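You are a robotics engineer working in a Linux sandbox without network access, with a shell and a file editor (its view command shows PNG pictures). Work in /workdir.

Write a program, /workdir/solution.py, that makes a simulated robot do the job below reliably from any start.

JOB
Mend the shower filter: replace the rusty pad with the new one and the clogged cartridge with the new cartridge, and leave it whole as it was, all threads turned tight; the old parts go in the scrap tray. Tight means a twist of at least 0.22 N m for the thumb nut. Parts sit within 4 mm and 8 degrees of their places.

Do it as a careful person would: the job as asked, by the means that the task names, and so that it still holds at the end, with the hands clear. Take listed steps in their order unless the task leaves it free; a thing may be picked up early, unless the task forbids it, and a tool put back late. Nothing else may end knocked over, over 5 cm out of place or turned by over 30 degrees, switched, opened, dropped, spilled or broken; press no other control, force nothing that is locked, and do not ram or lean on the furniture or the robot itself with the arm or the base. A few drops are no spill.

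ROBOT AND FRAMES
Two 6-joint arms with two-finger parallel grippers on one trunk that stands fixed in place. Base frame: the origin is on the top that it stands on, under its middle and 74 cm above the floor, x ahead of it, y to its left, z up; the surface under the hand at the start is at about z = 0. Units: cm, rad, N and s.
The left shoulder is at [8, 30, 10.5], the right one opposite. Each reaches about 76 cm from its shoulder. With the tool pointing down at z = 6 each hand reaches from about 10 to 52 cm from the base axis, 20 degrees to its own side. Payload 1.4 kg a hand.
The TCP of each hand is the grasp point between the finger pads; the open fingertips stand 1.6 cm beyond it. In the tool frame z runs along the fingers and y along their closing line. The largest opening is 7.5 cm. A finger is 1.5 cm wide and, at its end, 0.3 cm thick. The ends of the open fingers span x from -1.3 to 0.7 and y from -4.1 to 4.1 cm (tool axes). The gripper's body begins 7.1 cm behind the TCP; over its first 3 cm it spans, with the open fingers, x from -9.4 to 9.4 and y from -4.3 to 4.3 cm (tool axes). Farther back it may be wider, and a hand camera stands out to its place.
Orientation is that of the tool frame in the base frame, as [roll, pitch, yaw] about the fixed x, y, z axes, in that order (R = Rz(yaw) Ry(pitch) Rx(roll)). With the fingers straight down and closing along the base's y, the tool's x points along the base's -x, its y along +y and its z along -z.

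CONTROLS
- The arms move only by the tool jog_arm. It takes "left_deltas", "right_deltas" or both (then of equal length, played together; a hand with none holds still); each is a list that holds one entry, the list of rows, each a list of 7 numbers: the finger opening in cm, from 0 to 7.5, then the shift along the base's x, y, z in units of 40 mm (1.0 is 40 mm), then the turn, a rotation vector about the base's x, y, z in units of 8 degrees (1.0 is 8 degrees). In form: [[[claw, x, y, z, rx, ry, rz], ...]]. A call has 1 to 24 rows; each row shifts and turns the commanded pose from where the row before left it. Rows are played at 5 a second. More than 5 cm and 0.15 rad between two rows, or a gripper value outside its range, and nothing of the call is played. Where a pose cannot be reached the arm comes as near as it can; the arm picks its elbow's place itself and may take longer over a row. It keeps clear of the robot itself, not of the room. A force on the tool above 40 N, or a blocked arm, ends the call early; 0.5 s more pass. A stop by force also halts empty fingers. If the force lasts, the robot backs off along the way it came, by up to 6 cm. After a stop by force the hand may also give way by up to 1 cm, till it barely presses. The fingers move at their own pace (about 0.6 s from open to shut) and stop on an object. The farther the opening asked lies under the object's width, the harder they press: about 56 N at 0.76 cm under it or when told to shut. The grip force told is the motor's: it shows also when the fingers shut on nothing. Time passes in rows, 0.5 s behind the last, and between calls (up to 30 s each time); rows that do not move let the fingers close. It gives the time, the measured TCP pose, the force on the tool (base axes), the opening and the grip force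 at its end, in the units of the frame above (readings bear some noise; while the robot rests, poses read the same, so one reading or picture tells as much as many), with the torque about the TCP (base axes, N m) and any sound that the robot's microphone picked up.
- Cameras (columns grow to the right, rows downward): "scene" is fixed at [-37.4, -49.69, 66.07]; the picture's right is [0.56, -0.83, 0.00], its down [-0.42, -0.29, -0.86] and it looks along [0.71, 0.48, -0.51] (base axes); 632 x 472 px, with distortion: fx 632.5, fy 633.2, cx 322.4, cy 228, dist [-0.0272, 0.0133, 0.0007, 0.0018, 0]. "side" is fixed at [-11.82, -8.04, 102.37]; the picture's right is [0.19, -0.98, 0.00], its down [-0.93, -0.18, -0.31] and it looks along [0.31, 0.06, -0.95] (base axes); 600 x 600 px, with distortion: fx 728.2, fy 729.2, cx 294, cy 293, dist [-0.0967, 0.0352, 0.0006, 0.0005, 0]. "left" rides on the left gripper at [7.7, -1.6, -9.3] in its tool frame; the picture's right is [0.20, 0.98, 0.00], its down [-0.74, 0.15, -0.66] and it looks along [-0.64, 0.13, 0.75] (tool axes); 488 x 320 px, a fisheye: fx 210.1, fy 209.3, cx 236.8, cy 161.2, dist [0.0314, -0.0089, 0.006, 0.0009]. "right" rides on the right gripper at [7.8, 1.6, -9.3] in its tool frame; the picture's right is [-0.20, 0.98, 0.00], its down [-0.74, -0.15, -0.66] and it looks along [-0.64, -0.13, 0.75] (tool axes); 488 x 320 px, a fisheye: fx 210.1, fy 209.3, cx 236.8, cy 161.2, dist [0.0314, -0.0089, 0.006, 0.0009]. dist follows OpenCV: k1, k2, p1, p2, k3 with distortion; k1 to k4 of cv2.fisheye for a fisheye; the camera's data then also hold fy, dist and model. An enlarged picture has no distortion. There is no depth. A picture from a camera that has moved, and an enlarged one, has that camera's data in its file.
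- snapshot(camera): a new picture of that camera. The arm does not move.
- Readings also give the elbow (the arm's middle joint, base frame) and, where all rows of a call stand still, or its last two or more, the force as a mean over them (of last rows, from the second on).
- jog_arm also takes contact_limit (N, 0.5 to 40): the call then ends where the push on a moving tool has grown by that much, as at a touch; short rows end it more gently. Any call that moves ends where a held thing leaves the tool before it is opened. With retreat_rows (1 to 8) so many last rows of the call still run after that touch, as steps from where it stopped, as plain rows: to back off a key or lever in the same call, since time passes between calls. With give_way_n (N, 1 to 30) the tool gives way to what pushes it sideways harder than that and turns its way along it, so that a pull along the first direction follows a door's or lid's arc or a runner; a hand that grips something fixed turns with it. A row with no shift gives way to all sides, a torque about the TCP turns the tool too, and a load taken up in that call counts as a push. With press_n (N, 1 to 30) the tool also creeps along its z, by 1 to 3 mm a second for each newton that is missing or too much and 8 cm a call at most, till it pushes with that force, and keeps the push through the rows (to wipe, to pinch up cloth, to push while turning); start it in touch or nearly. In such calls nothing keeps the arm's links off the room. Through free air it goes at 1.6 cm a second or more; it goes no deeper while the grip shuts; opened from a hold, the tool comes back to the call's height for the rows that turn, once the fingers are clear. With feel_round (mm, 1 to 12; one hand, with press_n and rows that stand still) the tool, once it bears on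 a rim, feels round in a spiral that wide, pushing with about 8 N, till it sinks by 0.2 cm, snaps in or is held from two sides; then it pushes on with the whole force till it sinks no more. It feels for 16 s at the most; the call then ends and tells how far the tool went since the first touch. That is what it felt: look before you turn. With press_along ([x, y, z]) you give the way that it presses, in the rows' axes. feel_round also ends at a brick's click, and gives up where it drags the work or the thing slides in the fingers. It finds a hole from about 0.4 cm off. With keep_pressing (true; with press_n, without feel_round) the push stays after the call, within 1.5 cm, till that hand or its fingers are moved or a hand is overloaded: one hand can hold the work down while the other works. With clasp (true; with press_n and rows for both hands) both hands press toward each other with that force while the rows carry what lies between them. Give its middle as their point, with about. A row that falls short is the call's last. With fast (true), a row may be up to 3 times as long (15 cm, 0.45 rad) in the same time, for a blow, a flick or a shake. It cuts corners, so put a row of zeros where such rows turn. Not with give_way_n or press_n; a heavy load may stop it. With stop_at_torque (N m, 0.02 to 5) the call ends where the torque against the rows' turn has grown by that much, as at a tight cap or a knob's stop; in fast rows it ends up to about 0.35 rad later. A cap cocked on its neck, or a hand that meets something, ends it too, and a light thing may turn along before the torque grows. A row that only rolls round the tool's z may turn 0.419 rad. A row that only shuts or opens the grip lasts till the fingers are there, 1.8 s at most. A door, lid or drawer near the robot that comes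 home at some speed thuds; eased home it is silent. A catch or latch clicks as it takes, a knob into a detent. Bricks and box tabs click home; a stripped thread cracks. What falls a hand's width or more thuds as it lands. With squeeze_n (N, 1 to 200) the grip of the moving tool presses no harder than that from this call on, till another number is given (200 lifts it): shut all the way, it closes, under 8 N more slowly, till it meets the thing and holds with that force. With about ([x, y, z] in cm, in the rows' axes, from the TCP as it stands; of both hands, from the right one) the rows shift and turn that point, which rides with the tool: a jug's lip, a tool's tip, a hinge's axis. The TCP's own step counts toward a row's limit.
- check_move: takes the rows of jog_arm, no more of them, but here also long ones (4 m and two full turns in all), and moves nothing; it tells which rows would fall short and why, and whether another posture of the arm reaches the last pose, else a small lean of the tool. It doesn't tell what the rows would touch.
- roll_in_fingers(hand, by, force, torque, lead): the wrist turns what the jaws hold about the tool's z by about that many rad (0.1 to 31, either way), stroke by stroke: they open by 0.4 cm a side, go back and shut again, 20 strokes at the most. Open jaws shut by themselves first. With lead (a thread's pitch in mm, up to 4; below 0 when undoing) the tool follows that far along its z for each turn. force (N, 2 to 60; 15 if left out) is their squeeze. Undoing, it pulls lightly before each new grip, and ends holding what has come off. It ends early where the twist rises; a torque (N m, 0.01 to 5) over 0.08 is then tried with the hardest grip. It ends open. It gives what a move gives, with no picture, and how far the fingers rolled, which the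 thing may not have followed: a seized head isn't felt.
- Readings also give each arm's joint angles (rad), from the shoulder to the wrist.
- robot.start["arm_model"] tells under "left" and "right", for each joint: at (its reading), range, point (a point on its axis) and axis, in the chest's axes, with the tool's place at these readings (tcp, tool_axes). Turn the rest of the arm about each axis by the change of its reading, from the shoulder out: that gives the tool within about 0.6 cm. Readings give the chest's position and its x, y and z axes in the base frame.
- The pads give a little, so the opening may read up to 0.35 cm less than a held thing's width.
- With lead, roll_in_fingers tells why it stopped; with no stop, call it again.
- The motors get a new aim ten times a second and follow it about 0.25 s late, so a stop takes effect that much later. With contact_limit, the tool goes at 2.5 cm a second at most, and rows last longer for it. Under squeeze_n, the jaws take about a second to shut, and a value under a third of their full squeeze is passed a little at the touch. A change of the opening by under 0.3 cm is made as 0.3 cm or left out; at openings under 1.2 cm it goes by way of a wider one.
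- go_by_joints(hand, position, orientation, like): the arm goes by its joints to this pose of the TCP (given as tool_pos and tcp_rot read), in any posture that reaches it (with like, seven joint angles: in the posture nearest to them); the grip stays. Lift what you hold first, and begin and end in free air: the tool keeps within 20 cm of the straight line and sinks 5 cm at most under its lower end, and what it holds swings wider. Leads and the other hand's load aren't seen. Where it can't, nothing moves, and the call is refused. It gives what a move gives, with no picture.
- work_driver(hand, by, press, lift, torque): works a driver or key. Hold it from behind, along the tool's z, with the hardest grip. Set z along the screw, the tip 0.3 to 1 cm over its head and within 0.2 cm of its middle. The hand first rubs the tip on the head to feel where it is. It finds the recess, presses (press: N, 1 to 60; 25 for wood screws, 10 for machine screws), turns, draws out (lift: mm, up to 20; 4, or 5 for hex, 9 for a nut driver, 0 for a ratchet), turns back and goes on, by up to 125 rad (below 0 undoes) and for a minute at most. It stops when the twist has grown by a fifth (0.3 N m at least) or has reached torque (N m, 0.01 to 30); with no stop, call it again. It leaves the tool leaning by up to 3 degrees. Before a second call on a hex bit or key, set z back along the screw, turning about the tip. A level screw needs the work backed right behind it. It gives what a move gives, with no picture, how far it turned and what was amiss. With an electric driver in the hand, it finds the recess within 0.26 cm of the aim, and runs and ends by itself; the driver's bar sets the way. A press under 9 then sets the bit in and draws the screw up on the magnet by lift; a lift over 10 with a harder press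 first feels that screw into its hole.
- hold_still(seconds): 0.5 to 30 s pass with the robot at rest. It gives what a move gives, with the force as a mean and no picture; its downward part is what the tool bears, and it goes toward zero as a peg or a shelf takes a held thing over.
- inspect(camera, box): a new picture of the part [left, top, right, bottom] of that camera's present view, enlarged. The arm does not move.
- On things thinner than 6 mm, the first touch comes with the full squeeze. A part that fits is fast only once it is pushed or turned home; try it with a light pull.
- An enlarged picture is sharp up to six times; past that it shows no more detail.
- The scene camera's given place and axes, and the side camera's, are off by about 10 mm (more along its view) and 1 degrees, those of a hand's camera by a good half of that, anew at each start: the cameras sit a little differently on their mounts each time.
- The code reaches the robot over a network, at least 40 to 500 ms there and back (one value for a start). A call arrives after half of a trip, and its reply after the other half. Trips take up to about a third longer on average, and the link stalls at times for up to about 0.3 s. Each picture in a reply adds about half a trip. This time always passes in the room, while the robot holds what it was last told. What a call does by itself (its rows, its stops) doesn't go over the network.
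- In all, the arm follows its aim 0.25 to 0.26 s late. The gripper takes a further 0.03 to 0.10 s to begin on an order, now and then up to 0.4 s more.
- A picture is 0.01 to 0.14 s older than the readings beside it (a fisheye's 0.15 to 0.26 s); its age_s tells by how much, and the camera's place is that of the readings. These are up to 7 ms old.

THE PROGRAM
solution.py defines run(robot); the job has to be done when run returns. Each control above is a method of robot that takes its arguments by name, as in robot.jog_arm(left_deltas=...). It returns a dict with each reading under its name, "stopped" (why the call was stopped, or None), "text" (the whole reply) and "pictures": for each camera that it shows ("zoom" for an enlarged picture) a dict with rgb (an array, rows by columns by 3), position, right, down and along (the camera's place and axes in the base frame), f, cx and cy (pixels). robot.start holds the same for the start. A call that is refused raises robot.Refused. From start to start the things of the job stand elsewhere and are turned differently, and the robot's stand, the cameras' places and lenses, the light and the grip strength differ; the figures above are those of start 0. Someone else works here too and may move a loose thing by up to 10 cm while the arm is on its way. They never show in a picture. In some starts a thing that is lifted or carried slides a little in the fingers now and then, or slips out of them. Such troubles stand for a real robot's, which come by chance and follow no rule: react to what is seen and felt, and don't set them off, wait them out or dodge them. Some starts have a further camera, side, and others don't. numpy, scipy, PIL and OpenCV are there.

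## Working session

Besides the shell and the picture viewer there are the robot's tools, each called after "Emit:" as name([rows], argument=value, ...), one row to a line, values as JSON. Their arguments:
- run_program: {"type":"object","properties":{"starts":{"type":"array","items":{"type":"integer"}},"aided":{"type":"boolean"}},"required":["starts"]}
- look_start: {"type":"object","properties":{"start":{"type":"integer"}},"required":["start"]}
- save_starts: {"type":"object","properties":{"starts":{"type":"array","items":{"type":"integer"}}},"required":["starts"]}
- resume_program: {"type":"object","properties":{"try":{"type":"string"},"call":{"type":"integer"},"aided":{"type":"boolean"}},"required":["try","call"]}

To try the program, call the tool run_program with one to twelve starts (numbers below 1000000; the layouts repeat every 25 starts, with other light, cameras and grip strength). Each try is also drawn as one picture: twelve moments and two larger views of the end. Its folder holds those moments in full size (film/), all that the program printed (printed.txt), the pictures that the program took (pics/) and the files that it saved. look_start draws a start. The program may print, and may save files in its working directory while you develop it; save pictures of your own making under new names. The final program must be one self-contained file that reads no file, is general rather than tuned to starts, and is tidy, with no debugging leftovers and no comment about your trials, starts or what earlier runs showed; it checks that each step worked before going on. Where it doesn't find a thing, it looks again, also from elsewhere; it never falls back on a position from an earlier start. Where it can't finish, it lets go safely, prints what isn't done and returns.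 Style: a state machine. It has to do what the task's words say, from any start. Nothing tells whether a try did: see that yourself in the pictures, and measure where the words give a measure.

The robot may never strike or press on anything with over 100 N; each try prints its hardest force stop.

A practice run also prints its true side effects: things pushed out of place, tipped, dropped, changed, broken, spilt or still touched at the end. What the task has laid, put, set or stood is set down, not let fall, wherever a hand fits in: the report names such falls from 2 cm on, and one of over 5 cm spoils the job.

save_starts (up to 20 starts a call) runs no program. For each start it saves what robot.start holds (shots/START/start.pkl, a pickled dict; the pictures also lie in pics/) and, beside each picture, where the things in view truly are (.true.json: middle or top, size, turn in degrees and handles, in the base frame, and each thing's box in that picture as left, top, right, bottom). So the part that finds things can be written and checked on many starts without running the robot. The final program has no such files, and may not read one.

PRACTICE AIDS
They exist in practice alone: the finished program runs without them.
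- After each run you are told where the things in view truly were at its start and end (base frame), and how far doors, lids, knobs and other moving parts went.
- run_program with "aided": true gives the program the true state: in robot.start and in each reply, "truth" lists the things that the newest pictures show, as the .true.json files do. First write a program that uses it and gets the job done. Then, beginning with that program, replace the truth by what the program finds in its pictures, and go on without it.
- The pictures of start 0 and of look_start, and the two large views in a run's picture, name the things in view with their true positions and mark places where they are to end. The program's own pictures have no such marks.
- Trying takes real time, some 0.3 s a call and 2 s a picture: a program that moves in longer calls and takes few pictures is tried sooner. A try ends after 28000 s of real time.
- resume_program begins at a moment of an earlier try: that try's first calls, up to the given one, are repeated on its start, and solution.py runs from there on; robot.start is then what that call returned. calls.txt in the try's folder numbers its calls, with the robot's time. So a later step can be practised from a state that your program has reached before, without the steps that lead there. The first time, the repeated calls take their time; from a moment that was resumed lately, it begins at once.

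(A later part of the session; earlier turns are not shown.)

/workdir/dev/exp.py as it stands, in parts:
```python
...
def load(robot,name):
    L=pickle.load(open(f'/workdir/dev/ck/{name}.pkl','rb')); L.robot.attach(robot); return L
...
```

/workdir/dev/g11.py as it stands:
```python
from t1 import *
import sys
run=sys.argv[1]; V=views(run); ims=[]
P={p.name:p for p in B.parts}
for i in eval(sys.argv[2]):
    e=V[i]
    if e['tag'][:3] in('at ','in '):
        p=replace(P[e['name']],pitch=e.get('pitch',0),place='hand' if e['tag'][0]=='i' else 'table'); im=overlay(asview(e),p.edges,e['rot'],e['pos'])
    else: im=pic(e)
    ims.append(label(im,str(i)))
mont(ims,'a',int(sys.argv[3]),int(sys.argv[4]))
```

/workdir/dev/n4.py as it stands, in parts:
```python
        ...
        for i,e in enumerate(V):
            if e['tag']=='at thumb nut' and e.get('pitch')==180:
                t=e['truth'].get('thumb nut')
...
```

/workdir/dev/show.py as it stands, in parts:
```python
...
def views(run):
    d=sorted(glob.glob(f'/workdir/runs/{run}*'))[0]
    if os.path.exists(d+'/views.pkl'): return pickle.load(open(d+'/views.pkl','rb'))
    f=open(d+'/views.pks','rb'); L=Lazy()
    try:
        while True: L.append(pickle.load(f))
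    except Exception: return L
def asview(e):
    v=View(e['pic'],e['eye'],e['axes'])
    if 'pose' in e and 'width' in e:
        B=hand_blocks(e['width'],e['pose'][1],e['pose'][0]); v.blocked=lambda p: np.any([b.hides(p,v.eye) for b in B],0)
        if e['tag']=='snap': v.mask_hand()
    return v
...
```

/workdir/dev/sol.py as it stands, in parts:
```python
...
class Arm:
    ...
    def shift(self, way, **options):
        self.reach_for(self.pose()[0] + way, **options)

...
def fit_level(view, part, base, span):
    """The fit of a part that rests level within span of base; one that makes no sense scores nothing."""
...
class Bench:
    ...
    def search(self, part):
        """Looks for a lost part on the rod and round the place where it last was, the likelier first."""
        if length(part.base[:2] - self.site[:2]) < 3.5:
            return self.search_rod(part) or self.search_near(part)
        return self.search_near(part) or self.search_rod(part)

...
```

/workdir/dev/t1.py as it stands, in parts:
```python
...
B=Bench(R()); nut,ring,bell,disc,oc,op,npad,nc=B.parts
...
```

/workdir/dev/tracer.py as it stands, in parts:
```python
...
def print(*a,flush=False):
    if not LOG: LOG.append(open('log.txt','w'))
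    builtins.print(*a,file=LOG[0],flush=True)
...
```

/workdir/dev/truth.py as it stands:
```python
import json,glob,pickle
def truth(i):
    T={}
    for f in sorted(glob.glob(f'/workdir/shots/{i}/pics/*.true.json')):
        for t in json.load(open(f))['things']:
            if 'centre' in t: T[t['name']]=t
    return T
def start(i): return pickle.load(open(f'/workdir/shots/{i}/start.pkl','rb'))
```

Emit:
run_program(starts=[316,317,318,319,320,321,322,323], aided=true)

```text
start 316: the program ran to its end; ended at 1230 s after 717 calls; force stops 0; side effects: none; picture: runs/054_start316/film.png
truly, at the start (base frame, cm): new pad middle [4.0, -13.7, 1.0], turned -129.0 degrees; new cartridge middle [30.3, -14.7, 3.0], turned 154.0 degrees; spreader disc middle [23.5, 0.0, 12.6], turned -90.0 degrees; filter bell middle [23.5, 0.0, 9.1], turned -90.0 degrees; sealing ring middle [23.5, 0.0, 14.6], turned -90.0 degrees; thumb nut middle [23.5, 0.0, 16.0], turned -90.0 degrees; rusty pad middle [23.5, 0.0, 5.0], turned -90.0 degrees; clogged cartridge middle [23.5, 0.0, 9.0], turned -90.0 degrees; scrap tray top [22.9, 23.0, 0.4], turned -106.0 degrees; scrap tray middle [22.9, 23.0, 1.5], turned -106.0 degrees; leaflet middle [55.7, -2.3, 13.3], turned -103.0 degrees
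truly, at the end (base frame, cm): new pad middle [23.5, 0.1, 5.0], turned 127.0 degrees; new cartridge middle [23.6, 0.1, 9.0], turned -109.0 degrees; spreader disc middle [23.5, 0.1, 12.6], turned -112.0 degrees; filter bell middle [23.6, 0.1, 9.1], turned -89.0 degrees; sealing ring middle [23.6, 0.0, 14.7], turned -166.0 degrees; thumb nut middle [23.5, 0.0, 16.0], turned -39.0 degrees; rusty pad middle [23.8, 26.2, 1.4], turned -102.0 degrees; clogged cartridge middle [21.9, 19.9, 3.4], turned -136.0 degrees; scrap tray top [22.9, 23.0, 0.4], turned -106.0 degrees; scrap tray middle [22.9, 23.0, 1.5], turned -106.0 degrees
!! 406 take: the new cartridge is not where it was
!! 712 The thumb nut has taken a twist of 0.50 N m.
!! 717 The filter is mended.
end: calls 717 t 1229.8 real 1397 cpu 31 setbacks 1

start 317: the program ran to its end; ended at 1388 s after 780 calls; force stops 0; side effects: none; picture: runs/054_start317/film.png
truly, at the start (base frame, cm): new pad middle [20.4, -2.1, 1.0], turned -100.0 degrees; new cartridge middle [12.8, -5.8, 3.0], turned -104.0 degrees; spreader disc middle [18.5, 10.0, 12.6], turned -90.0 degrees; filter bell middle [18.5, 10.0, 9.1], turned -90.0 degrees; sealing ring middle [18.5, 10.0, 14.6], turned -90.0 degrees; thumb nut middle [18.5, 10.0, 16.0], turned -90.0 degrees; rusty pad middle [18.5, 10.0, 5.0], turned -90.0 degrees; clogged cartridge middle [18.5, 10.0, 9.0], turned -90.0 degrees; scrap tray top [30.2, 40.3, 0.4], turned -101.0 degrees; scrap tray middle [30.2, 40.3, 1.5], turned -101.0 degrees; leaflet middle [40.9, 3.1, 13.3], turned -80.0 degrees
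truly, at the end (base frame, cm): new pad middle [18.6, 9.9, 5.0], turned -102.0 degrees; new cartridge middle [18.5, 9.9, 9.0], turned -52.0 degrees; spreader disc middle [18.5, 9.9, 12.6], turned 135.0 degrees; filter bell middle [18.5, 9.9, 9.1], turned -90.0 degrees; sealing ring middle [18.5, 10.1, 14.7], turned -81.0 degrees; thumb nut middle [18.5, 10.0, 16.0], turned -121.0 degrees; rusty pad middle [26.9, 40.9, 1.4], turned 32.0 degrees; clogged cartridge middle [33.6, 39.8, 3.4], turned -42.0 degrees; scrap tray top [30.2, 40.3, 0.4], turned -101.0 degrees; scrap tray middle [30.2, 40.3, 1.5], turned -101.0 degrees
!! 410 seat: something holds the right hand back
!! 505 take: something holds the left hand back
!! 775 The thumb nut has taken a twist of 0.47 N m.
!! 780 The filter is mended.
end: calls 780 t 1387.6 real 1492 cpu 30 setbacks 2

start 318: the program ran to its end; ended at 1193 s after 663 calls; force stops 0; side effects: none; picture: runs/054_start318/film.png
truly, at the start (base frame, cm): new pad middle [27.4, -38.1, 1.0], turned -96.0 degrees; new cartridge middle [27.4, -25.6, 3.0], turned 75.0 degrees; spreader disc middle [23.5, -5.0, 12.6], turned -90.0 degrees; filter bell middle [23.5, -5.0, 9.1], turned -90.0 degrees; sealing ring middle [23.5, -5.0, 14.6], turned -90.0 degrees; thumb nut middle [23.5, -5.0, 16.0], turned -90.0 degrees; rusty pad middle [23.5, -5.0, 5.0], turned -90.0 degrees; clogged cartridge middle [23.5, -5.0, 9.0], turned -90.0 degrees; scrap tray top [23.3, 22.3, 0.4], turned -73.0 degrees; scrap tray middle [23.3, 22.3, 1.5], turned -73.0 degrees; leaflet middle [50.8, -4.4, 13.3], turned -85.0 degrees
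truly, at the end (base frame, cm): new cartridge middle [23.5, -4.9, 9.0], turned 162.0 degrees; spreader disc middle [23.5, -4.9, 12.6], turned -81.0 degrees; filter bell middle [23.5, -5.0, 9.1], turned -90.0 degrees; sealing ring middle [23.5, -5.1, 14.7], turned -105.0 degrees; thumb nut middle [23.5, -5.0, 16.0], turned -141.0 degrees; rusty pad middle [22.5, 25.8, 1.4], turned -163.0 degrees; clogged cartridge middle [24.4, 19.1, 3.4], turned -104.0 degrees; scrap tray top [23.3, 22.3, 0.4], turned -73.0 degrees; scrap tray middle [23.3, 22.3, 1.5], turned -73.0 degrees
!! 658 The thumb nut has taken a twist of 0.48 N m.
!! 663 The filter is mended.
end: calls 663 t 1192.6 real 1290 cpu 28 setbacks 0

start 319: the program ran to its end; ended at 1218 s after 709 calls; force stops 0; side effects: none; picture: runs/054_start319/film.png
truly, at the start (base frame, cm): new pad middle [21.0, -16.9, 1.0], turned -85.0 degrees; new cartridge middle [20.8, -40.8, 3.0], turned -27.0 degrees; spreader disc middle [23.5, -5.0, 12.6], turned -90.0 degrees; filter bell middle [23.5, -5.0, 9.1], turned -90.0 degrees; sealing ring middle [23.5, -5.0, 14.6], turned -90.0 degrees; thumb nut middle [23.5, -5.0, 16.0], turned -90.0 degrees; rusty pad middle [23.5, -5.0, 5.0], turned -90.0 degrees; clogged cartridge middle [23.5, -5.0, 9.0], turned -90.0 degrees; scrap tray top [29.1, 17.7, 0.4], turned -91.0 degrees; scrap tray middle [29.1, 17.7, 1.5], turned -91.0 degrees; leaflet middle [50.1, 7.2, 13.3], turned -88.0 degrees
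truly, at the end (base frame, cm): new pad middle [23.5, -5.0, 5.0], turned 172.0 degrees; new cartridge middle [23.5, -5.1, 9.0], turned 129.0 degrees; spreader disc middle [23.5, -5.0, 12.6], turned -89.0 degrees; filter bell middle [23.5, -5.1, 9.1], turned -89.0 degrees; sealing ring middle [23.5, -5.0, 14.6], turned -90.0 degrees; thumb nut middle [23.5, -5.0, 16.0], turned -108.0 degrees; rusty pad middle [26.1, 17.4, 1.4], turned -60.0 degrees; clogged cartridge middle [32.2, 17.6, 3.4], turned -21.0 degrees; scrap tray top [29.1, 17.7, 0.4], turned -91.0 degrees; scrap tray middle [29.1, 17.7, 1.5], turned -91.0 degrees
!! 403 seat: the right hand has lost its load
!! 704 The thumb nut has taken a twist of 0.48 N m.
!! 709 The filter is mended.
end: calls 709 t 1218.0 real 1285 cpu 39 setbacks 1

start 320: the program ran to its end; ended at 487 s after 260 calls; force stops 1, the hardest at 43 N; side effects: sf seal is still touched; picture: runs/054_start320/film.png
truly, at the start (base frame, cm): new pad middle [27.8, -19.2, 1.0], turned -132.0 degrees; new cartridge middle [21.7, -29.0, 3.0], turned 70.0 degrees; spreader disc middle [18.5, -5.0, 12.6], turned -90.0 degrees; filter bell middle [18.5, -5.0, 9.1], turned -90.0 degrees; sealing ring middle [18.5, -5.0, 14.6], turned -90.0 degrees; thumb nut middle [18.5, -5.0, 16.0], turned -90.0 degrees; rusty pad middle [18.5, -5.0, 5.0], turned -90.0 degrees; clogged cartridge middle [18.5, -5.0, 9.0], turned -90.0 degrees; scrap tray top [30.9, 20.1, 0.4], turned -93.0 degrees; scrap tray middle [30.9, 20.1, 1.5], turned -93.0 degrees; leaflet middle [44.5, -15.1, 13.3], turned -90.0 degrees
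truly, at the end (base frame, cm): new pad middle [27.8, -19.2, 1.0], turned -132.0 degrees; new cartridge middle [21.7, -29.0, 3.0], turned 70.0 degrees; spreader disc middle [18.5, -5.0, 12.6], turned -90.0 degrees; filter bell middle [18.5, -5.0, 9.1], turned -90.0 degrees; sealing ring middle [25.6, -44.9, 6.3], turned -137.0 degrees; thumb nut middle [14.9, 10.8, 0.9], turned -47.0 degrees; rusty pad middle [18.5, -5.0, 5.0], turned -90.0 degrees; clogged cartridge middle [18.5, -5.0, 9.0], turned -90.0 degrees; scrap tray top [30.9, 20.1, 0.4], turned -93.0 degrees; scrap tray middle [30.9, 20.1, 1.5], turned -93.0 degrees; leaflet middle [44.5, -15.1, 13.3], turned -90.0 degrees
!! 252 set_down: something holds the right hand back
!! 253 set_down: the right arm finds no free way
!! 254 set_down: the right arm finds no free way
!! 255 set_down: the right arm finds no free way
!! 256 set_down: the right arm finds no free way
!! 257 set_down: the right arm finds no free way
!! 258 set_down: the right arm finds no free way
!! 259 set_down: the right arm finds no free way
!! 260 set_down: the right arm finds no free way
end: calls 260 t 482.5 real 515 cpu 13 setbacks 9

start 321: the program ran to its end; ended at 1030 s after 653 calls; force stops 0; side effects: none; picture: runs/054_start321/film.png
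truly, at the start (base frame, cm): new pad middle [24.2, -22.9, 1.0], turned 24.0 degrees; new cartridge middle [28.3, -10.5, 3.0], turned 115.0 degrees; spreader disc middle [23.5, 0.0, 12.6], turned -90.0 degrees; filter bell middle [23.5, 0.0, 9.1], turned -90.0 degrees; sealing ring middle [23.5, 0.0, 14.6], turned -90.0 degrees; thumb nut middle [23.5, 0.0, 16.0], turned -90.0 degrees; rusty pad middle [23.5, 0.0, 5.0], turned -90.0 degrees; clogged cartridge middle [23.5, 0.0, 9.0], turned -90.0 degrees; scrap tray top [38.7, 25.8, 0.4], turned -110.0 degrees; scrap tray middle [38.7, 25.8, 1.5], turned -110.0 degrees; leaflet middle [50.6, -11.9, 13.3], turned -71.0 degrees
truly, at the end (base frame, cm): new pad middle [23.5, 0.0, 5.0], turned -43.0 degrees; new cartridge middle [23.5, -0.1, 9.0], turned 73.0 degrees; spreader disc middle [23.5, -0.1, 12.6], turned -60.0 degrees; filter bell middle [23.6, 0.0, 9.1], turned -89.0 degrees; sealing ring middle [23.5, -0.1, 14.7], turned -59.0 degrees; thumb nut middle [21.2, 8.5, 0.9], turned -75.0 degrees; rusty pad middle [35.7, 27.0, 1.4], turned 65.0 degrees; clogged cartridge middle [42.0, 24.8, 3.4], turned -53.0 degrees; scrap tray top [38.8, 25.8, 0.4], turned -110.0 degrees; scrap tray middle [38.8, 25.8, 1.5], turned -110.0 degrees; leaflet middle [50.6, -11.9, 13.3], turned -71.0 degrees
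!! 416 seat: the right hand has lost its load
!! 574 take: the thumb nut is not where it was
!! 581 take: the thumb nut is not where it was
!! 608 take: the thumb nut is not where it was
!! 615 take: the thumb nut is not where it was
!! 622 take: the thumb nut is not where it was
!! 629 take: the thumb nut is not where it was
!! 636 take: the thumb nut is not where it was
!! 653 take: the thumb nut is not where it was
end: calls 653 t 1029.7 real 1120 cpu 43 setbacks 9

start 322: the program ran to its end; ended at 1520 s after 703 calls; force stops 0; side effects: none; picture: runs/054_start322/film.png
truly, at the start (base frame, cm): new pad middle [35.8, -29.5, 1.0], turned -129.0 degrees; new cartridge middle [27.4, -45.5, 3.0], turned 90.0 degrees; spreader disc middle [28.5, -15.0, 12.6], turned -90.0 degrees; filter bell middle [28.5, -15.0, 9.1], turned -90.0 degrees; sealing ring middle [28.5, -15.0, 14.6], turned -90.0 degrees; thumb nut middle [28.5, -15.0, 16.0], turned -90.0 degrees; rusty pad middle [28.5, -15.0, 5.0], turned -90.0 degrees; clogged cartridge middle [28.5, -15.0, 9.0], turned -90.0 degrees; scrap tray top [22.2, 17.8, 0.4], turned -83.0 degrees; leaflet middle [51.6, -22.6, 13.3], turned -87.0 degrees; scrap tray middle [22.2, 17.8, 1.5], turned -83.0 degrees
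truly, at the end (base frame, cm): new pad middle [28.5, -15.0, 5.0], turned -113.0 degrees; new cartridge middle [28.4, -14.9, 9.0], turned 163.0 degrees; spreader disc middle [28.5, -14.9, 12.6], turned -89.0 degrees; filter bell middle [28.4, -14.9, 9.1], turned -91.0 degrees; sealing ring middle [28.5, -15.1, 14.7], turned -70.0 degrees; thumb nut middle [28.5, -15.0, 16.0], turned -46.0 degrees; rusty pad middle [21.7, 21.0, 1.4], turned 87.0 degrees; clogged cartridge middle [22.2, 14.5, 3.4], turned -25.0 degrees; scrap tray top [22.2, 17.8, 0.4], turned -83.0 degrees; scrap tray middle [22.2, 17.8, 1.5], turned -83.0 degrees; leaflet middle [51.6, -22.6, 13.3], turned -87.0 degrees
!! 47 survey: not to be seen: leaflet
!! 401 seat: something holds the right hand back
!! 698 The thumb nut has taken a twist of 0.51 N m.
!! 703 The filter is mended.
end: calls 703 t 1519.5 real 1536 cpu 38 setbacks 2

start 323: the program ran to its end; ended at 1276 s after 703 calls; force stops 0; side effects: none; picture: runs/054_start323/film.png
truly, at the start (base frame, cm): new pad middle [28.3, -19.1, 1.0], turned -67.0 degrees; new cartridge middle [35.9, -11.7, 3.0], turned 139.0 degrees; spreader disc middle [23.5, 10.0, 12.6], turned -90.0 degrees; filter bell middle [23.5, 10.0, 9.1], turned -90.0 degrees; sealing ring middle [23.5, 10.0, 14.6], turned -90.0 degrees; thumb nut middle [23.5, 10.0, 16.0], turned -90.0 degrees; rusty pad middle [23.5, 10.0, 5.0], turned -90.0 degrees; clogged cartridge middle [23.5, 10.0, 9.0], turned -90.0 degrees; scrap tray top [22.6, 43.9, 0.4], turned -125.0 degrees; leaflet middle [51.8, 16.8, 13.3], turned -81.0 degrees; scrap tray middle [22.6, 43.9, 1.5], turned -125.0 degrees
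truly, at the end (base frame, cm): new pad middle [23.5, 10.0, 5.0], turned -39.0 degrees; new cartridge middle [23.5, 9.9, 9.0], turned 173.0 degrees; spreader disc middle [23.5, 9.9, 12.6], turned -91.0 degrees; filter bell middle [23.5, 9.9, 9.1], turned -87.0 degrees; sealing ring middle [23.5, 9.9, 14.7], turned -90.0 degrees; thumb nut middle [23.5, 10.0, 16.0], turned -35.0 degrees; rusty pad middle [20.5, 41.6, 1.4], turned 88.0 degrees; clogged cartridge middle [24.5, 46.7, 3.4], turned 11.0 degrees; scrap tray top [22.6, 43.9, 0.4], turned -125.0 degrees; scrap tray middle [22.6, 43.9, 1.5], turned -125.0 degrees; leaflet middle [51.8, 16.8, 13.3], turned -81.0 degrees
!! 380 seat: the right hand has lost its load
!! 698 The thumb nut has taken a twist of 0.50 N m.
!! 703 The filter is mended.
end: calls 703 t 1275.9 real 1353 cpu 26 setbacks 1
```

```bash
cd /workdir/dev && ./lg 054_start320 'take sealing' 18; grep TEXT ../runs/054_start320/log.txt | tail -2 | cut -c1-260; grep site ../runs/054_start320/log.txt; ls ../runs/054_start320/film
```

```text
[241 t460] take sealing ring right rod>table [25.5 -42. 0. ] tilt -25 
 lags r (63,28,16,-0,-25) 0.04/1 0.00/1
[248 t471] lift
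[249 t473] set_down
 hand r sealing ring v38 0.88/42 shift [-0.35 0.05 0.17] turn [2.31 56.54] w 2.5 | true [25.7 -41.7 3.7] tilt 1 err [-0.25 -0.13 -0.15]
 STOP r 252 stopped in row 14 (right hand): the force on the tool passed its limit at 43 N (the readings are from after the stop); the commanded pose is now the
 lags r (-40,24,7,37,-72) 3.09/7
!! 252 set_down: something holds the right hand back
[252 t482] recover
[252 t482] lay_aside
 hand r sealing ring v39 0.96/45 shift [0.02 0.02 0.01] turn [1.26 0.56] w 2.5 | true [25.6 -44.9 6.3] tilt 50 err [-0.05 0.15 -0.14]
[253 t482] set_down
!! 253 set_down: the right arm finds no free way
[253 t482] recover
[253 t482] lay_aside
 hand r sealing ring v40 0.96/45 shift [0. 0. 0.] turn [0.35 0.02] w 2.5 | true [25.6 -44.9 6.3] tilt 50 err [-0.05 0.15 -0.14]
[254 t482] set_down
!! 254 set_down: the right arm finds no free way
   TEXT 252 stops so far: 1, the hardest at 43 N
   TEXT 252 stopped in row 14 (right hand): the force on the tool passed its limit at 43 N (the readings are from after the stop); the commanded pose is now the measured one
   site [18.97 -4.97 -0.01]  | true [18.5 -5.   9.1] tilt 0
00_0s.png
01_29s.png
02_51s.png
03_78s.png
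04_105s.png
05_136s.png
06_164s.png
07_204s.png
08_255s.png
09_321s.png
10_397s.png
11_487s.png
```

View /workdir/runs/054_start320/film.png

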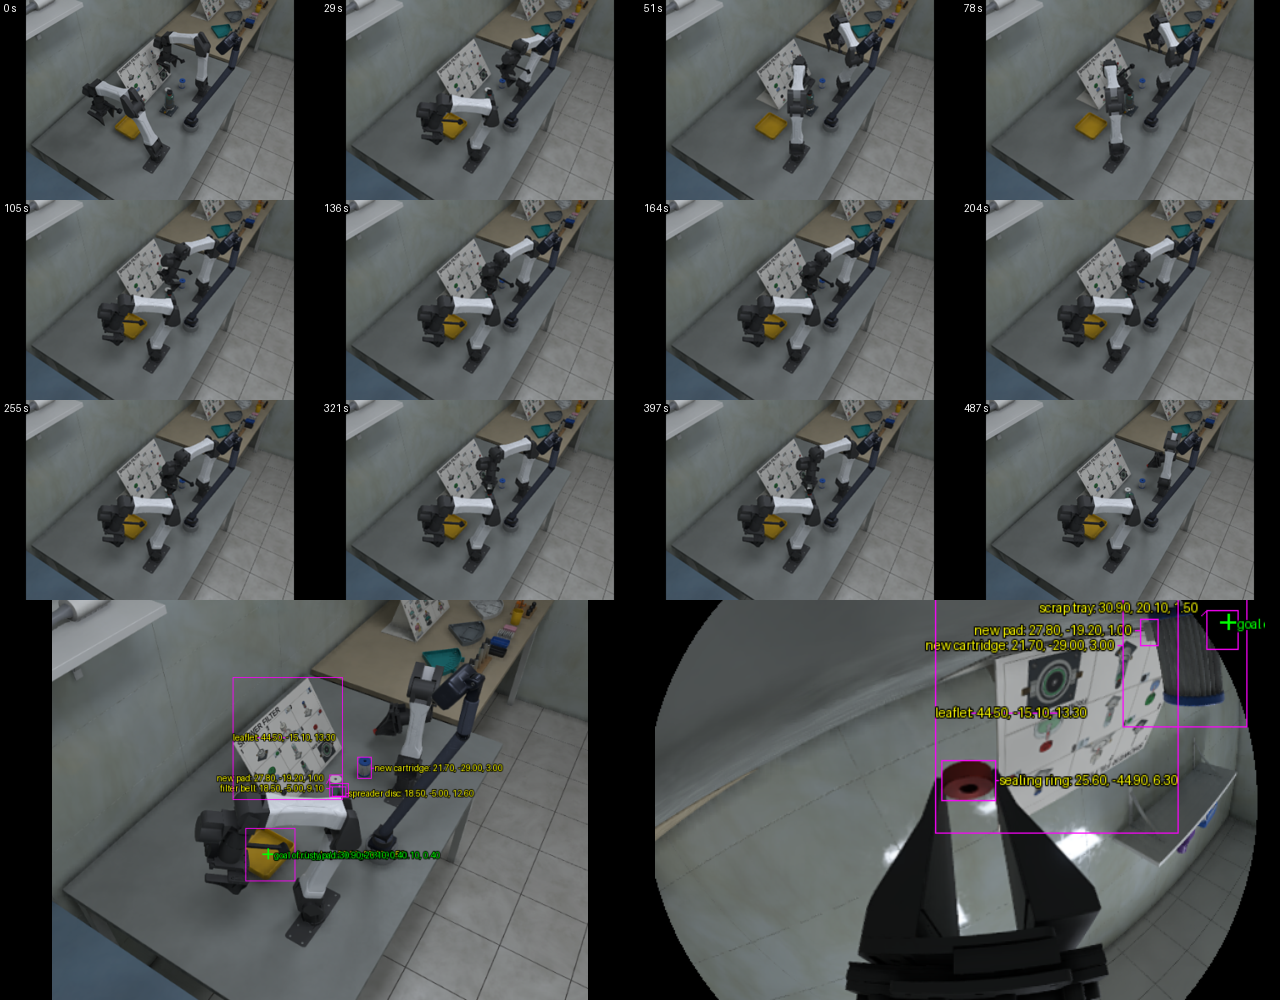

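```bash
cd /workdir/dev && ./lg 054_start321 'take thumb nut.*table>rod' 7 "snap"; grep -h " hand " ../runs/0[3-5]*/log.txt | python3 -c "
import sys,re
for l in sys.stdin:
    m=re.search(r'hand . (.*?) v\d+ (\S+) shift.*turn \[\s*(\S+)\s+(\S+)\s*\].*tilt (\d+)',l)
    if m and abs(float(m.group(4)))>9: print(m.group(1)[-5:],m.group(2),round(float(m.group(4))),'true',m.group(5),end='; ')
"; A=$(grep -A1 'take thumb nut.*table>rod' ../runs/054_start321/log.txt | grep -o 'v[0-9]\+' | tr -d v | sed -n '1p;3p' | tr '\n' ','); python3 g11.py 054_start321 "[$A]" 2 330; cp ../view/a.png /tmp/b.png; python3 g11.py 054_start320 "[38]" 1 330; python3 -c "
import cv2,numpy as np; a=cv2.imread('/workdir/view/a.png'); b=cv2.imread('/tmp/b.png'); h=min(len(a),len(b)); cv2.imwrite('/workdir/view/a.png',np.hstack([a[:h],b[:h]]))"
```

```text
[570 t932] take thumb nut left table>rod [24.26 0.33 15.1 ] tilt -25 
 look l thumb nut v116 0.23/71 NONE | true [21.2 8.5 0.9] tilt 0 err [0.16 3.91 0.25]
!! 574 take: the thumb nut is not where it was
[574 t943] recover
[575 t944] review
 look l thumb nut v118 0.78/72 at [21.69 8.95 0.21] moved [0.21 -0.37 0.21] | true [21.2 8.5 0.9] tilt 0 err [0.49 0.45 0.21]
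 look l thumb nut p180 v119 0.62/71 at [21.68 8.91 0.65] moved [0.2 -0.41 0.65] | true [21.2 8.5 0.9] tilt 0 err [0.48 0.41 0.65]
 bell 0.74/62 -11 true 7;  ring 0.88/42 57 true 1; 
```

View /workdir/view/a.png

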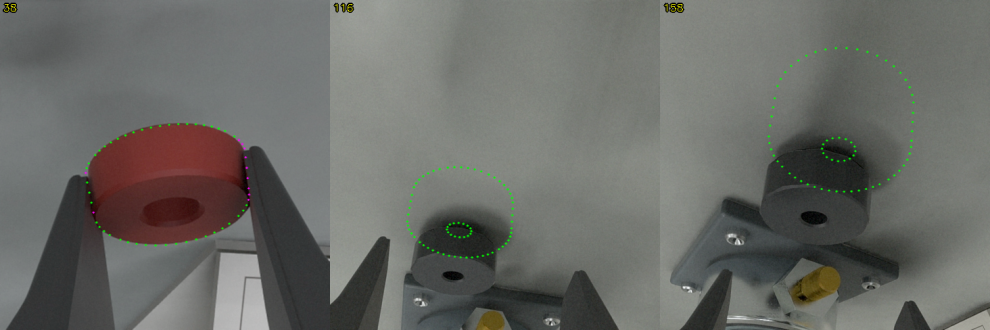

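```bash
cd /workdir/dev && sed -n '/^def contrast/,/^def scan/p' src/30_cam.py; python3 - <<'E'
from t1 import *
P={p.name:p for p in B.parts}
V=views('054_start321')
for i,e in enumerate(V):
    if e['tag']=='at thumb nut' and e['span']==2.5:
        v=asview(e); w=replace(P['thumb nut'],place='table',base=e['base'])
        print(i,(e['base']-[21.7,8.95,0]).round(1),[(round(f.score,2),(f.pos-[21.7,8.95,0]).round(1).tolist()) for f in (fit_level(v,w,e['base'],s) for s in (.6,1.2,2.5))])
E
```

```text
def contrast(view, model, rots, places, eye, grain):
    """How well the model, as seen from eye in its own frame, stands out at each of many poses (0 to 1)."""
    blur = round(float(np.clip(0.6 * grain * view.f / np.median(length(places - view.eye)), 0.7, 12)), 1)
    total, weights = np.zeros(len(places)), 0.0
    for edges in model(eye):
        if not len(edges.points):
            continue
        inner, outer = (np.einsum("nij,kj->nki", rots, edges.points + s * grain * edges.outward) + places[:, None]
                        for s in (-1, 1))
        pixels = view.project(inner), view.project(outer)
        step = view.sample(edges.channel, pixels[0], blur) - view.sample(edges.channel, pixels[1], blur)
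        if edges.channel == "any":
            step = np.abs(step).mean(-1)
        seen = view.shows(pixels[0]) & view.shows(pixels[1])
        if len(places) < 1000:
            seen &= ~view.blocked(inner)
        total += edges.weight * (seen * step / (np.abs(step) + 10)).sum(1)
        weights += edges.weight * len(edges.points)
    return total / weights


def slide(view, model, rot, pos, span, deep=0.0, frame=None):
    """The position where the model stands out best, within span along two axes of a frame and deep along its third,
    which is the line of sight unless told otherwise."""
    if frame is None:
        sight = unit(pos - view.eye)
        across = unit(np.cross(sight, view.axes[1]))
        frame = np.array([across, np.cross(sight, across), sight])
    while True:
        grain = span / 8
        offsets = np.stack(np.meshgrid(*[np.linspace(-span, span, 17)] * 2, np.unique([-deep, 0, deep])), -1)
        places = pos + offsets.reshape(-1, 3) @ frame
        rots = np.broadcast_to(rot, (len(places), 3, 3))
        pos = places[contrast(view, model, rots, places, rot.T @ (view.eye - pos), grain).argmax()]
        if grain < 0.12:
            return pos
        span, deep = 2.5 * grain, deep / 2


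def scan(view, model, centre, span, grain, yaws=(0.0,), least=0.15, from_eye=True):Traceback (most recent call last):
  File "<stdin>", line 7, in <module>
  File "<stdin>", line 7, in <genexpr>
  File "/workdir/dev/sol.py", line 1216, in fit_level
    start = slide(view, part.edges, rot, base, span, frame=np.eye(3))
  File "/workdir/dev/sol.py", line 465, in slide
    pos = places[contrast(view, model, rots, places, rot.T @ (view.eye - pos), grain).argmax()]
                 ~~~~~~~~^^^^^^^^^^^^^^^^^^^^^^^^^^^^^^^^^^^^^^^^^^^^^^^^^^^^^^^^^^^^
  File "/workdir/dev/sol.py", line 442, in contrast
    step = view.sample(edges.channel, pixels[0], blur) - view.sample(edges.channel, pixels[1], blur)
           ~~~~~~~~~~~^^^^^^^^^^^^^^^^^^^^^^^^^^^^^^^^
  File "/workdir/dev/sol.py", line 271, in sample
    values = cv2.remap(self.channel(name, blur), grid, None, cv2.INTER_LINEAR, borderMode=cv2.BORDER_REPLICATE)
                       ~~~~~~~~~~~~^^^^^^^^^^^^
  File "/workdir/dev/sol.py", line 260, in channel
    image = self.rgb if name == "any" else self.rgb @ np.array(CHANNELS[name], np.float32)
                                           ~~~~~~~~~^~~~~~~~~~~~~~~~~~~~~~~~~~~~~~~~~~~~~~
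ValueError: matmul: Input operand 1 has a mismatch in its core dimension 0, with gufunc signature (n?,k),(k,m?)->(n?,m?) (size 3 is different from 107225)
```

```bash
cd /workdir/dev && cat > n5.py <<'E'
from t1 import *
P={p.name:p for p in B.parts}
V=views('054_start321')
for i in range(len(V)):
    e=V[i]
    if e['tag']=='at thumb nut' and e['span']==2.5:
        v=asview(e); w=replace(P['thumb nut'],place='table',base=e['base'])
        print(i,(e['base']-[21.7,8.95,0]).round(1),[(round(float(f.score),2),(f.pos-[21.7,8.95,0]).round(1).tolist()) for f in (fit_level(v,w,e['base'],s) for s in (.6,1.2,2.5))])
E
python3 n5.py
```

```text
116 [0.4 5.  0.3] [(0.12, [0.1, 4.2, 0.5]), (0.25, [-0.3, 3.5, 0.3]), (0.23, [-0.3, 3.5, 0.3])]
120 [-0.   0.   0.2] [(0.5, [-0.0, -0.2, 0.1]), (0.49, [-0.0, -0.2, 0.1]), (0.17, [-1.6, 3.3, 0.4])]
158 [0.  0.1 0.1] [(0.52, [-0.0, -0.2, 0.1]), (0.52, [-0.0, -0.2, 0.1]), (0.24, [-1.1, 2.7, -0.1])]
162 [ 0.1 -0.1  0.2] [(0.53, [-0.0, -0.2, 0.1]), (0.53, [-0.0, -0.2, 0.1]), (0.53, [-0.0, -0.2, 0.1])]
166 [ 0.  -0.   0.2] [(0.49, [0.0, -0.2, 0.1]), (0.49, [0.0, -0.2, 0.1]), (0.18, [-1.1, 2.7, 0.1])]
170 [-0.  -0.1  0.2] [(0.51, [-0.0, -0.2, 0.1]), (0.51, [-0.0, -0.2, 0.1]), (0.5, [-0.0, -0.2, 0.1])]
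174 [ 0.  -0.1  0.1] [(0.56, [-0.0, -0.2, -0.0]), (0.57, [-0.0, -0.2, -0.0]), (0.56, [-0.0, -0.2, -0.0])]
195 [-0.2 -0.   0.3] [(0.47, [0.0, -0.2, 0.1]), (0.5, [0.0, -0.2, 0.1]), (0.17, [-1.2, 2.7, 0.1])]
```

```bash
cd /workdir/dev && f(){ grep -v TEXT ../runs/$1/log.txt | grep -B$3 -A$4 "^!! $2 " | sed -E 's/ +/ /g; s/ real[0-9]+ cpu[0-9]+//; s/\[ /[/g' | cut -c1-135 | grep -v -E "recover|review|lay_aside|\] seat"; }; f 054_start317 410 4 3; f 054_start322 401 4 3; f 054_start319 403 4 3; f 054_start321 416 3 3; f 054_start323 380 3 3; f 054_start317 505 3 0
```

```text
 sink -1.40 did [-0.01 0.04 -1.34] base-rod [-0. 0.05 15.36] F [0.64 1.68 0.65]
 hand r new pad v68 1.00/59 shift [-0.01 -0. 0.01] turn [-0.1 0.24] w 3.25 | true [18.5 9.9 16.3] tilt 1 err [-0.15 0.05 0.07]
 lags r (73,42,17,-119,20) 1.53/5
!! 410 seat: something holds the right hand back
 hand r new pad v69 1.00/60 shift [0.07 -0.02 0.04] turn [-0.38 -1.27] w 3.3 | true [18.5 9.8 19.6] tilt 1 err [-0.14 -0.02 -0.02]
 hand r new pad v82 0.75/60 shift [-0.02 0. 0.02] turn [0.19 0.27] w 3.76 | true [28.5 -15.1 16.5] tilt 1 err [-0.69 0.11 -0.17]
 STOP r 401 stopped in row 3 (right hand): the held thing left the tool; the commanded pose is now the measured one (35,27,7,127,20)
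 lags r (35,27,7,127,20) 0.10/1 0.19/0 0.05/-0 0.13/0 -0.22/-1
!! 401 seat: something holds the right hand back
 hand r new pad v83 0.69/59 shift [-0.16 0. -0.27] turn [-0.23 0.83] w 3.42 | true [28.6 -14.8 19. ] tilt 0 err [-0.72 0.05 -0.19]
 sink -1.25 did [0. 0.06 -1.19] base-rod [-0. 0.09 15.36] F [-0.09 0.88 0.38]
 hand r new pad v81 0.75/59 shift [-0. -0. 0.01] turn [-0.18 0.11] w 3.73 | true [23.4 -5. 16.4] tilt 1 err [-0.34 -0.07 -0.03]
 lags r (56,30,16,127,20) 
!! 403 seat: the right hand has lost its load
 look r new pad v82 0.83/64 at [22.84 -5.39 4.14] moved [-0.21 -0.23 0.14] | true [23.5 -5. 5. ] tilt 0 err [-0.66 -0.39 0.14]
 hand r new pad v70 0.92/60 shift [-0. 0.01 0.01] turn [0.43 -0.16] w 3.78 | true [23.5 0. 16.5] tilt 1 err [0.81 0.4 -0.05]
 lags r (59,35,16,119,27) 
!! 416 seat: the right hand has lost its load
 look l new pad v71 0.83/64 at [24.05 0.41 4.06] moved [-0.21 0.08 0.06] | true [23.5 0. 5. ] tilt 0 err [0.55 0.41 0.06]
 hand r new pad v66 0.98/59 shift [-0.01 -0.01 -0.01] turn [-0.3 0.4] w 3.67 | true [23.5 9.9 16.6] tilt 1 err [0.69 -0.21 -0.21]
 lags r (65,44,16,-119,26) 
!! 380 seat: the right hand has lost its load
 look l new pad v67 0.84/64 at [23.97 9.85 3.95] moved [-0.25 0.11 -0.05] | true [23.5 10. 5. ] tilt 0 err [0.47 -0.15 -0.05]
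[500 t866] take spreader disc left table>rod [18.36 9.9 12. ] tilt -25 
 look l spreader disc v82 0.86/70 at [18.47 24.66 0.11] moved [-0.04 -0.02 -0.02] | true [18.4 24.9 0.6] tilt 0 err [0.07 -0.24 0.11]
 lags l (-21,13,5,-62,-25) 1.61/0
!! 505 take: something holds the left hand back
```

```bash
cd /workdir/dev && cat > n6.py <<'E'
import glob,re
for f in sorted(glob.glob('/workdir/runs/0[3-9]*/log.txt')):
    L=[l for l in open(f).read().split('\n') if 'TEXT' not in l]
    for i,l in enumerate(L):
        if l.endswith('] seat') and 'new pad' in L[i-1]:
            j=i+1
            while j<len(L) and not L[j].startswith('['): j+=1
            b=' '.join(L[i:j]); k=i
            while 'take new pad' not in L[k] and k: k-=1
            w2=re.search(r'lowered.*? w (\S+)',b)
            print(f.split('/')[3].replace('_start','_'),L[i-1].split()[1]+L[k].split()[-1],re.search(r' w (\S+)',L[i-1]).group(1),'LOST' if 'lost' in b else 'LEFT' if 'left the tool' in b else 'HELD' if 'holds' in b else w2 and w2.group(1),end=' | ')
E
python3 n6.py; echo; python3 - <<'E'
import pickle
for r,n in (('054_start319',403),('054_start317',410),('054_start322',401)):
    C=pickle.load(open('/workdir/runs/%s/calls.pkl'%r,'rb'))
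    for c in C[n-1:n]:
        print(r,str(c)[:60],'...',[ (k,v) for d in c if isinstance(d,dict) for k,v in d.items() if k in('right_width','right_gripper_force','stopped','right_tool_pos')])
E
```

```text
030_1 r-20 3.27 HELD | 030_1 r-20 3.45 3.45 | 030_11 r-20 3.16 HELD | 030_11 r-20 3.49 3.35 | 030_14 r-20 3.59 3.54 | 030_15 r-26 3.28 HELD | 030_15 r-26 3.55 HELD | 030_15 r-26 3.2 HELD | 030_15 r-26 3.52 3.52 | 030_17 r-20 3.7 HELD | 030_17 r-26 3.54 3.54 | 030_18 r-20 3.6 3.57 | 030_2 l-20 3.57 3.27 | 030_4 r-26 3.56 3.31 | 030_5 r-20 3.39 HELD | 030_5 r-20 3.65 3.65 | 030_7 r-20 3.61 3.61 | 030_8 l-20 3.54 3.54 | 035_31 r20 3.69 3.69 | 035_34 r20 3.68 3.67 | 035_40 r20 3.7 LEFT | 035_41 r20 3.64 3.62 | 035_44 r20 3.63 3.63 | 035_45 r20 3.65 3.65 | 035_46 r20 3.64 LEFT | 035_46 r20 3.61 3.61 | 035_49 r26 3.6 3.58 | 036_40 r26 3.58 3.55 | 036_42 r20 3.56 3.54 | 036_43 r20 3.78 3.63 | 036_44 r20 3.71 3.31 | 036_47 r20 3.52 3.52 | 036_48 r26 3.23 HELD | 036_48 r20 3.41 3.41 | 036_56 r20 3.56 HELD | 036_56 r20 3.54 3.54 | 036_60 r20 3.56 3.56 | 036_62 l20 3.62 3.62 | 036_69 r20 3.74 3.34 | 039_204 l20 3.74 3.74 | 039_205 r20 3.63 3.63 | 039_206 r20 3.47 3.47 | 046_225 r20 3.59 3.59 | 046_226 r20 3.52 3.52 | 046_227 l20 3.46 3.43 | 046_228 r20 3.71 3.37 | 046_229 l20 3.22 HELD | 046_229 r26 3.56 3.28 | 046_231 r20 3.85 3.85 | 046_232 r20 3.66 3.36 | 050_301 r20 3.6 3.6 | 050_302 l20 3.55 3.55 | 053_308 r31 3.2 HELD | 053_308 l20 3.74 3.74 | 053_309 r20 3.78 3.78 | 053_310 r20 3.76 3.76 | 053_311 r20 3.55 3.55 | 053_312 l20 3.75 3.75 | 053_313 l20 3.48 3.46 | 053_314 r20 3.61 3.61 | 053_315 r20 3.92 3.6 | 054_316 r20 3.58 3.49 | 054_317 r20 3.25 HELD | 054_317 l20 3.55 3.55 | 054_318 r20 3.7 3.29 | 054_319 r20 3.73 LOST | 054_321 r26 3.78 LOST | 054_322 r20 3.76 LEFT |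 054_322 r20 3.61 3.61 | 054_323 r26 3.67 LOST | 
054_start319 (403, 'jog_arm', {'right_deltas': [[[0.0, 0.0033704175805517 ... [('stopped', 'stopped in row 3 (right hand): the held thing left the tool; the commanded pose is now the measured one'), ('right_tool_pos', [22.2, -4.3, 15.78]), ('right_width', 2.89), ('right_gripper_force', 0.1)]
054_start317 (410, 'jog_arm', {'right_deltas': [[[0.0, -0.011573742393184 ... [('stopped', None), ('right_tool_pos', [17.53, 11.31, 17.85]), ('right_width', 3.25), ('right_gripper_force', 7.4)]
054_start322 (401, 'jog_arm', {'right_deltas': [[[0.0, -0.006474910335503 ... [('stopped', 'stopped in row 3 (right hand): the held thing left the tool; the commanded pose is now the measured one'), ('right_tool_pos', [27.94, -13.68, 7.64]), ('right_width', 3.42), ('right_gripper_force', 5.5)]
```

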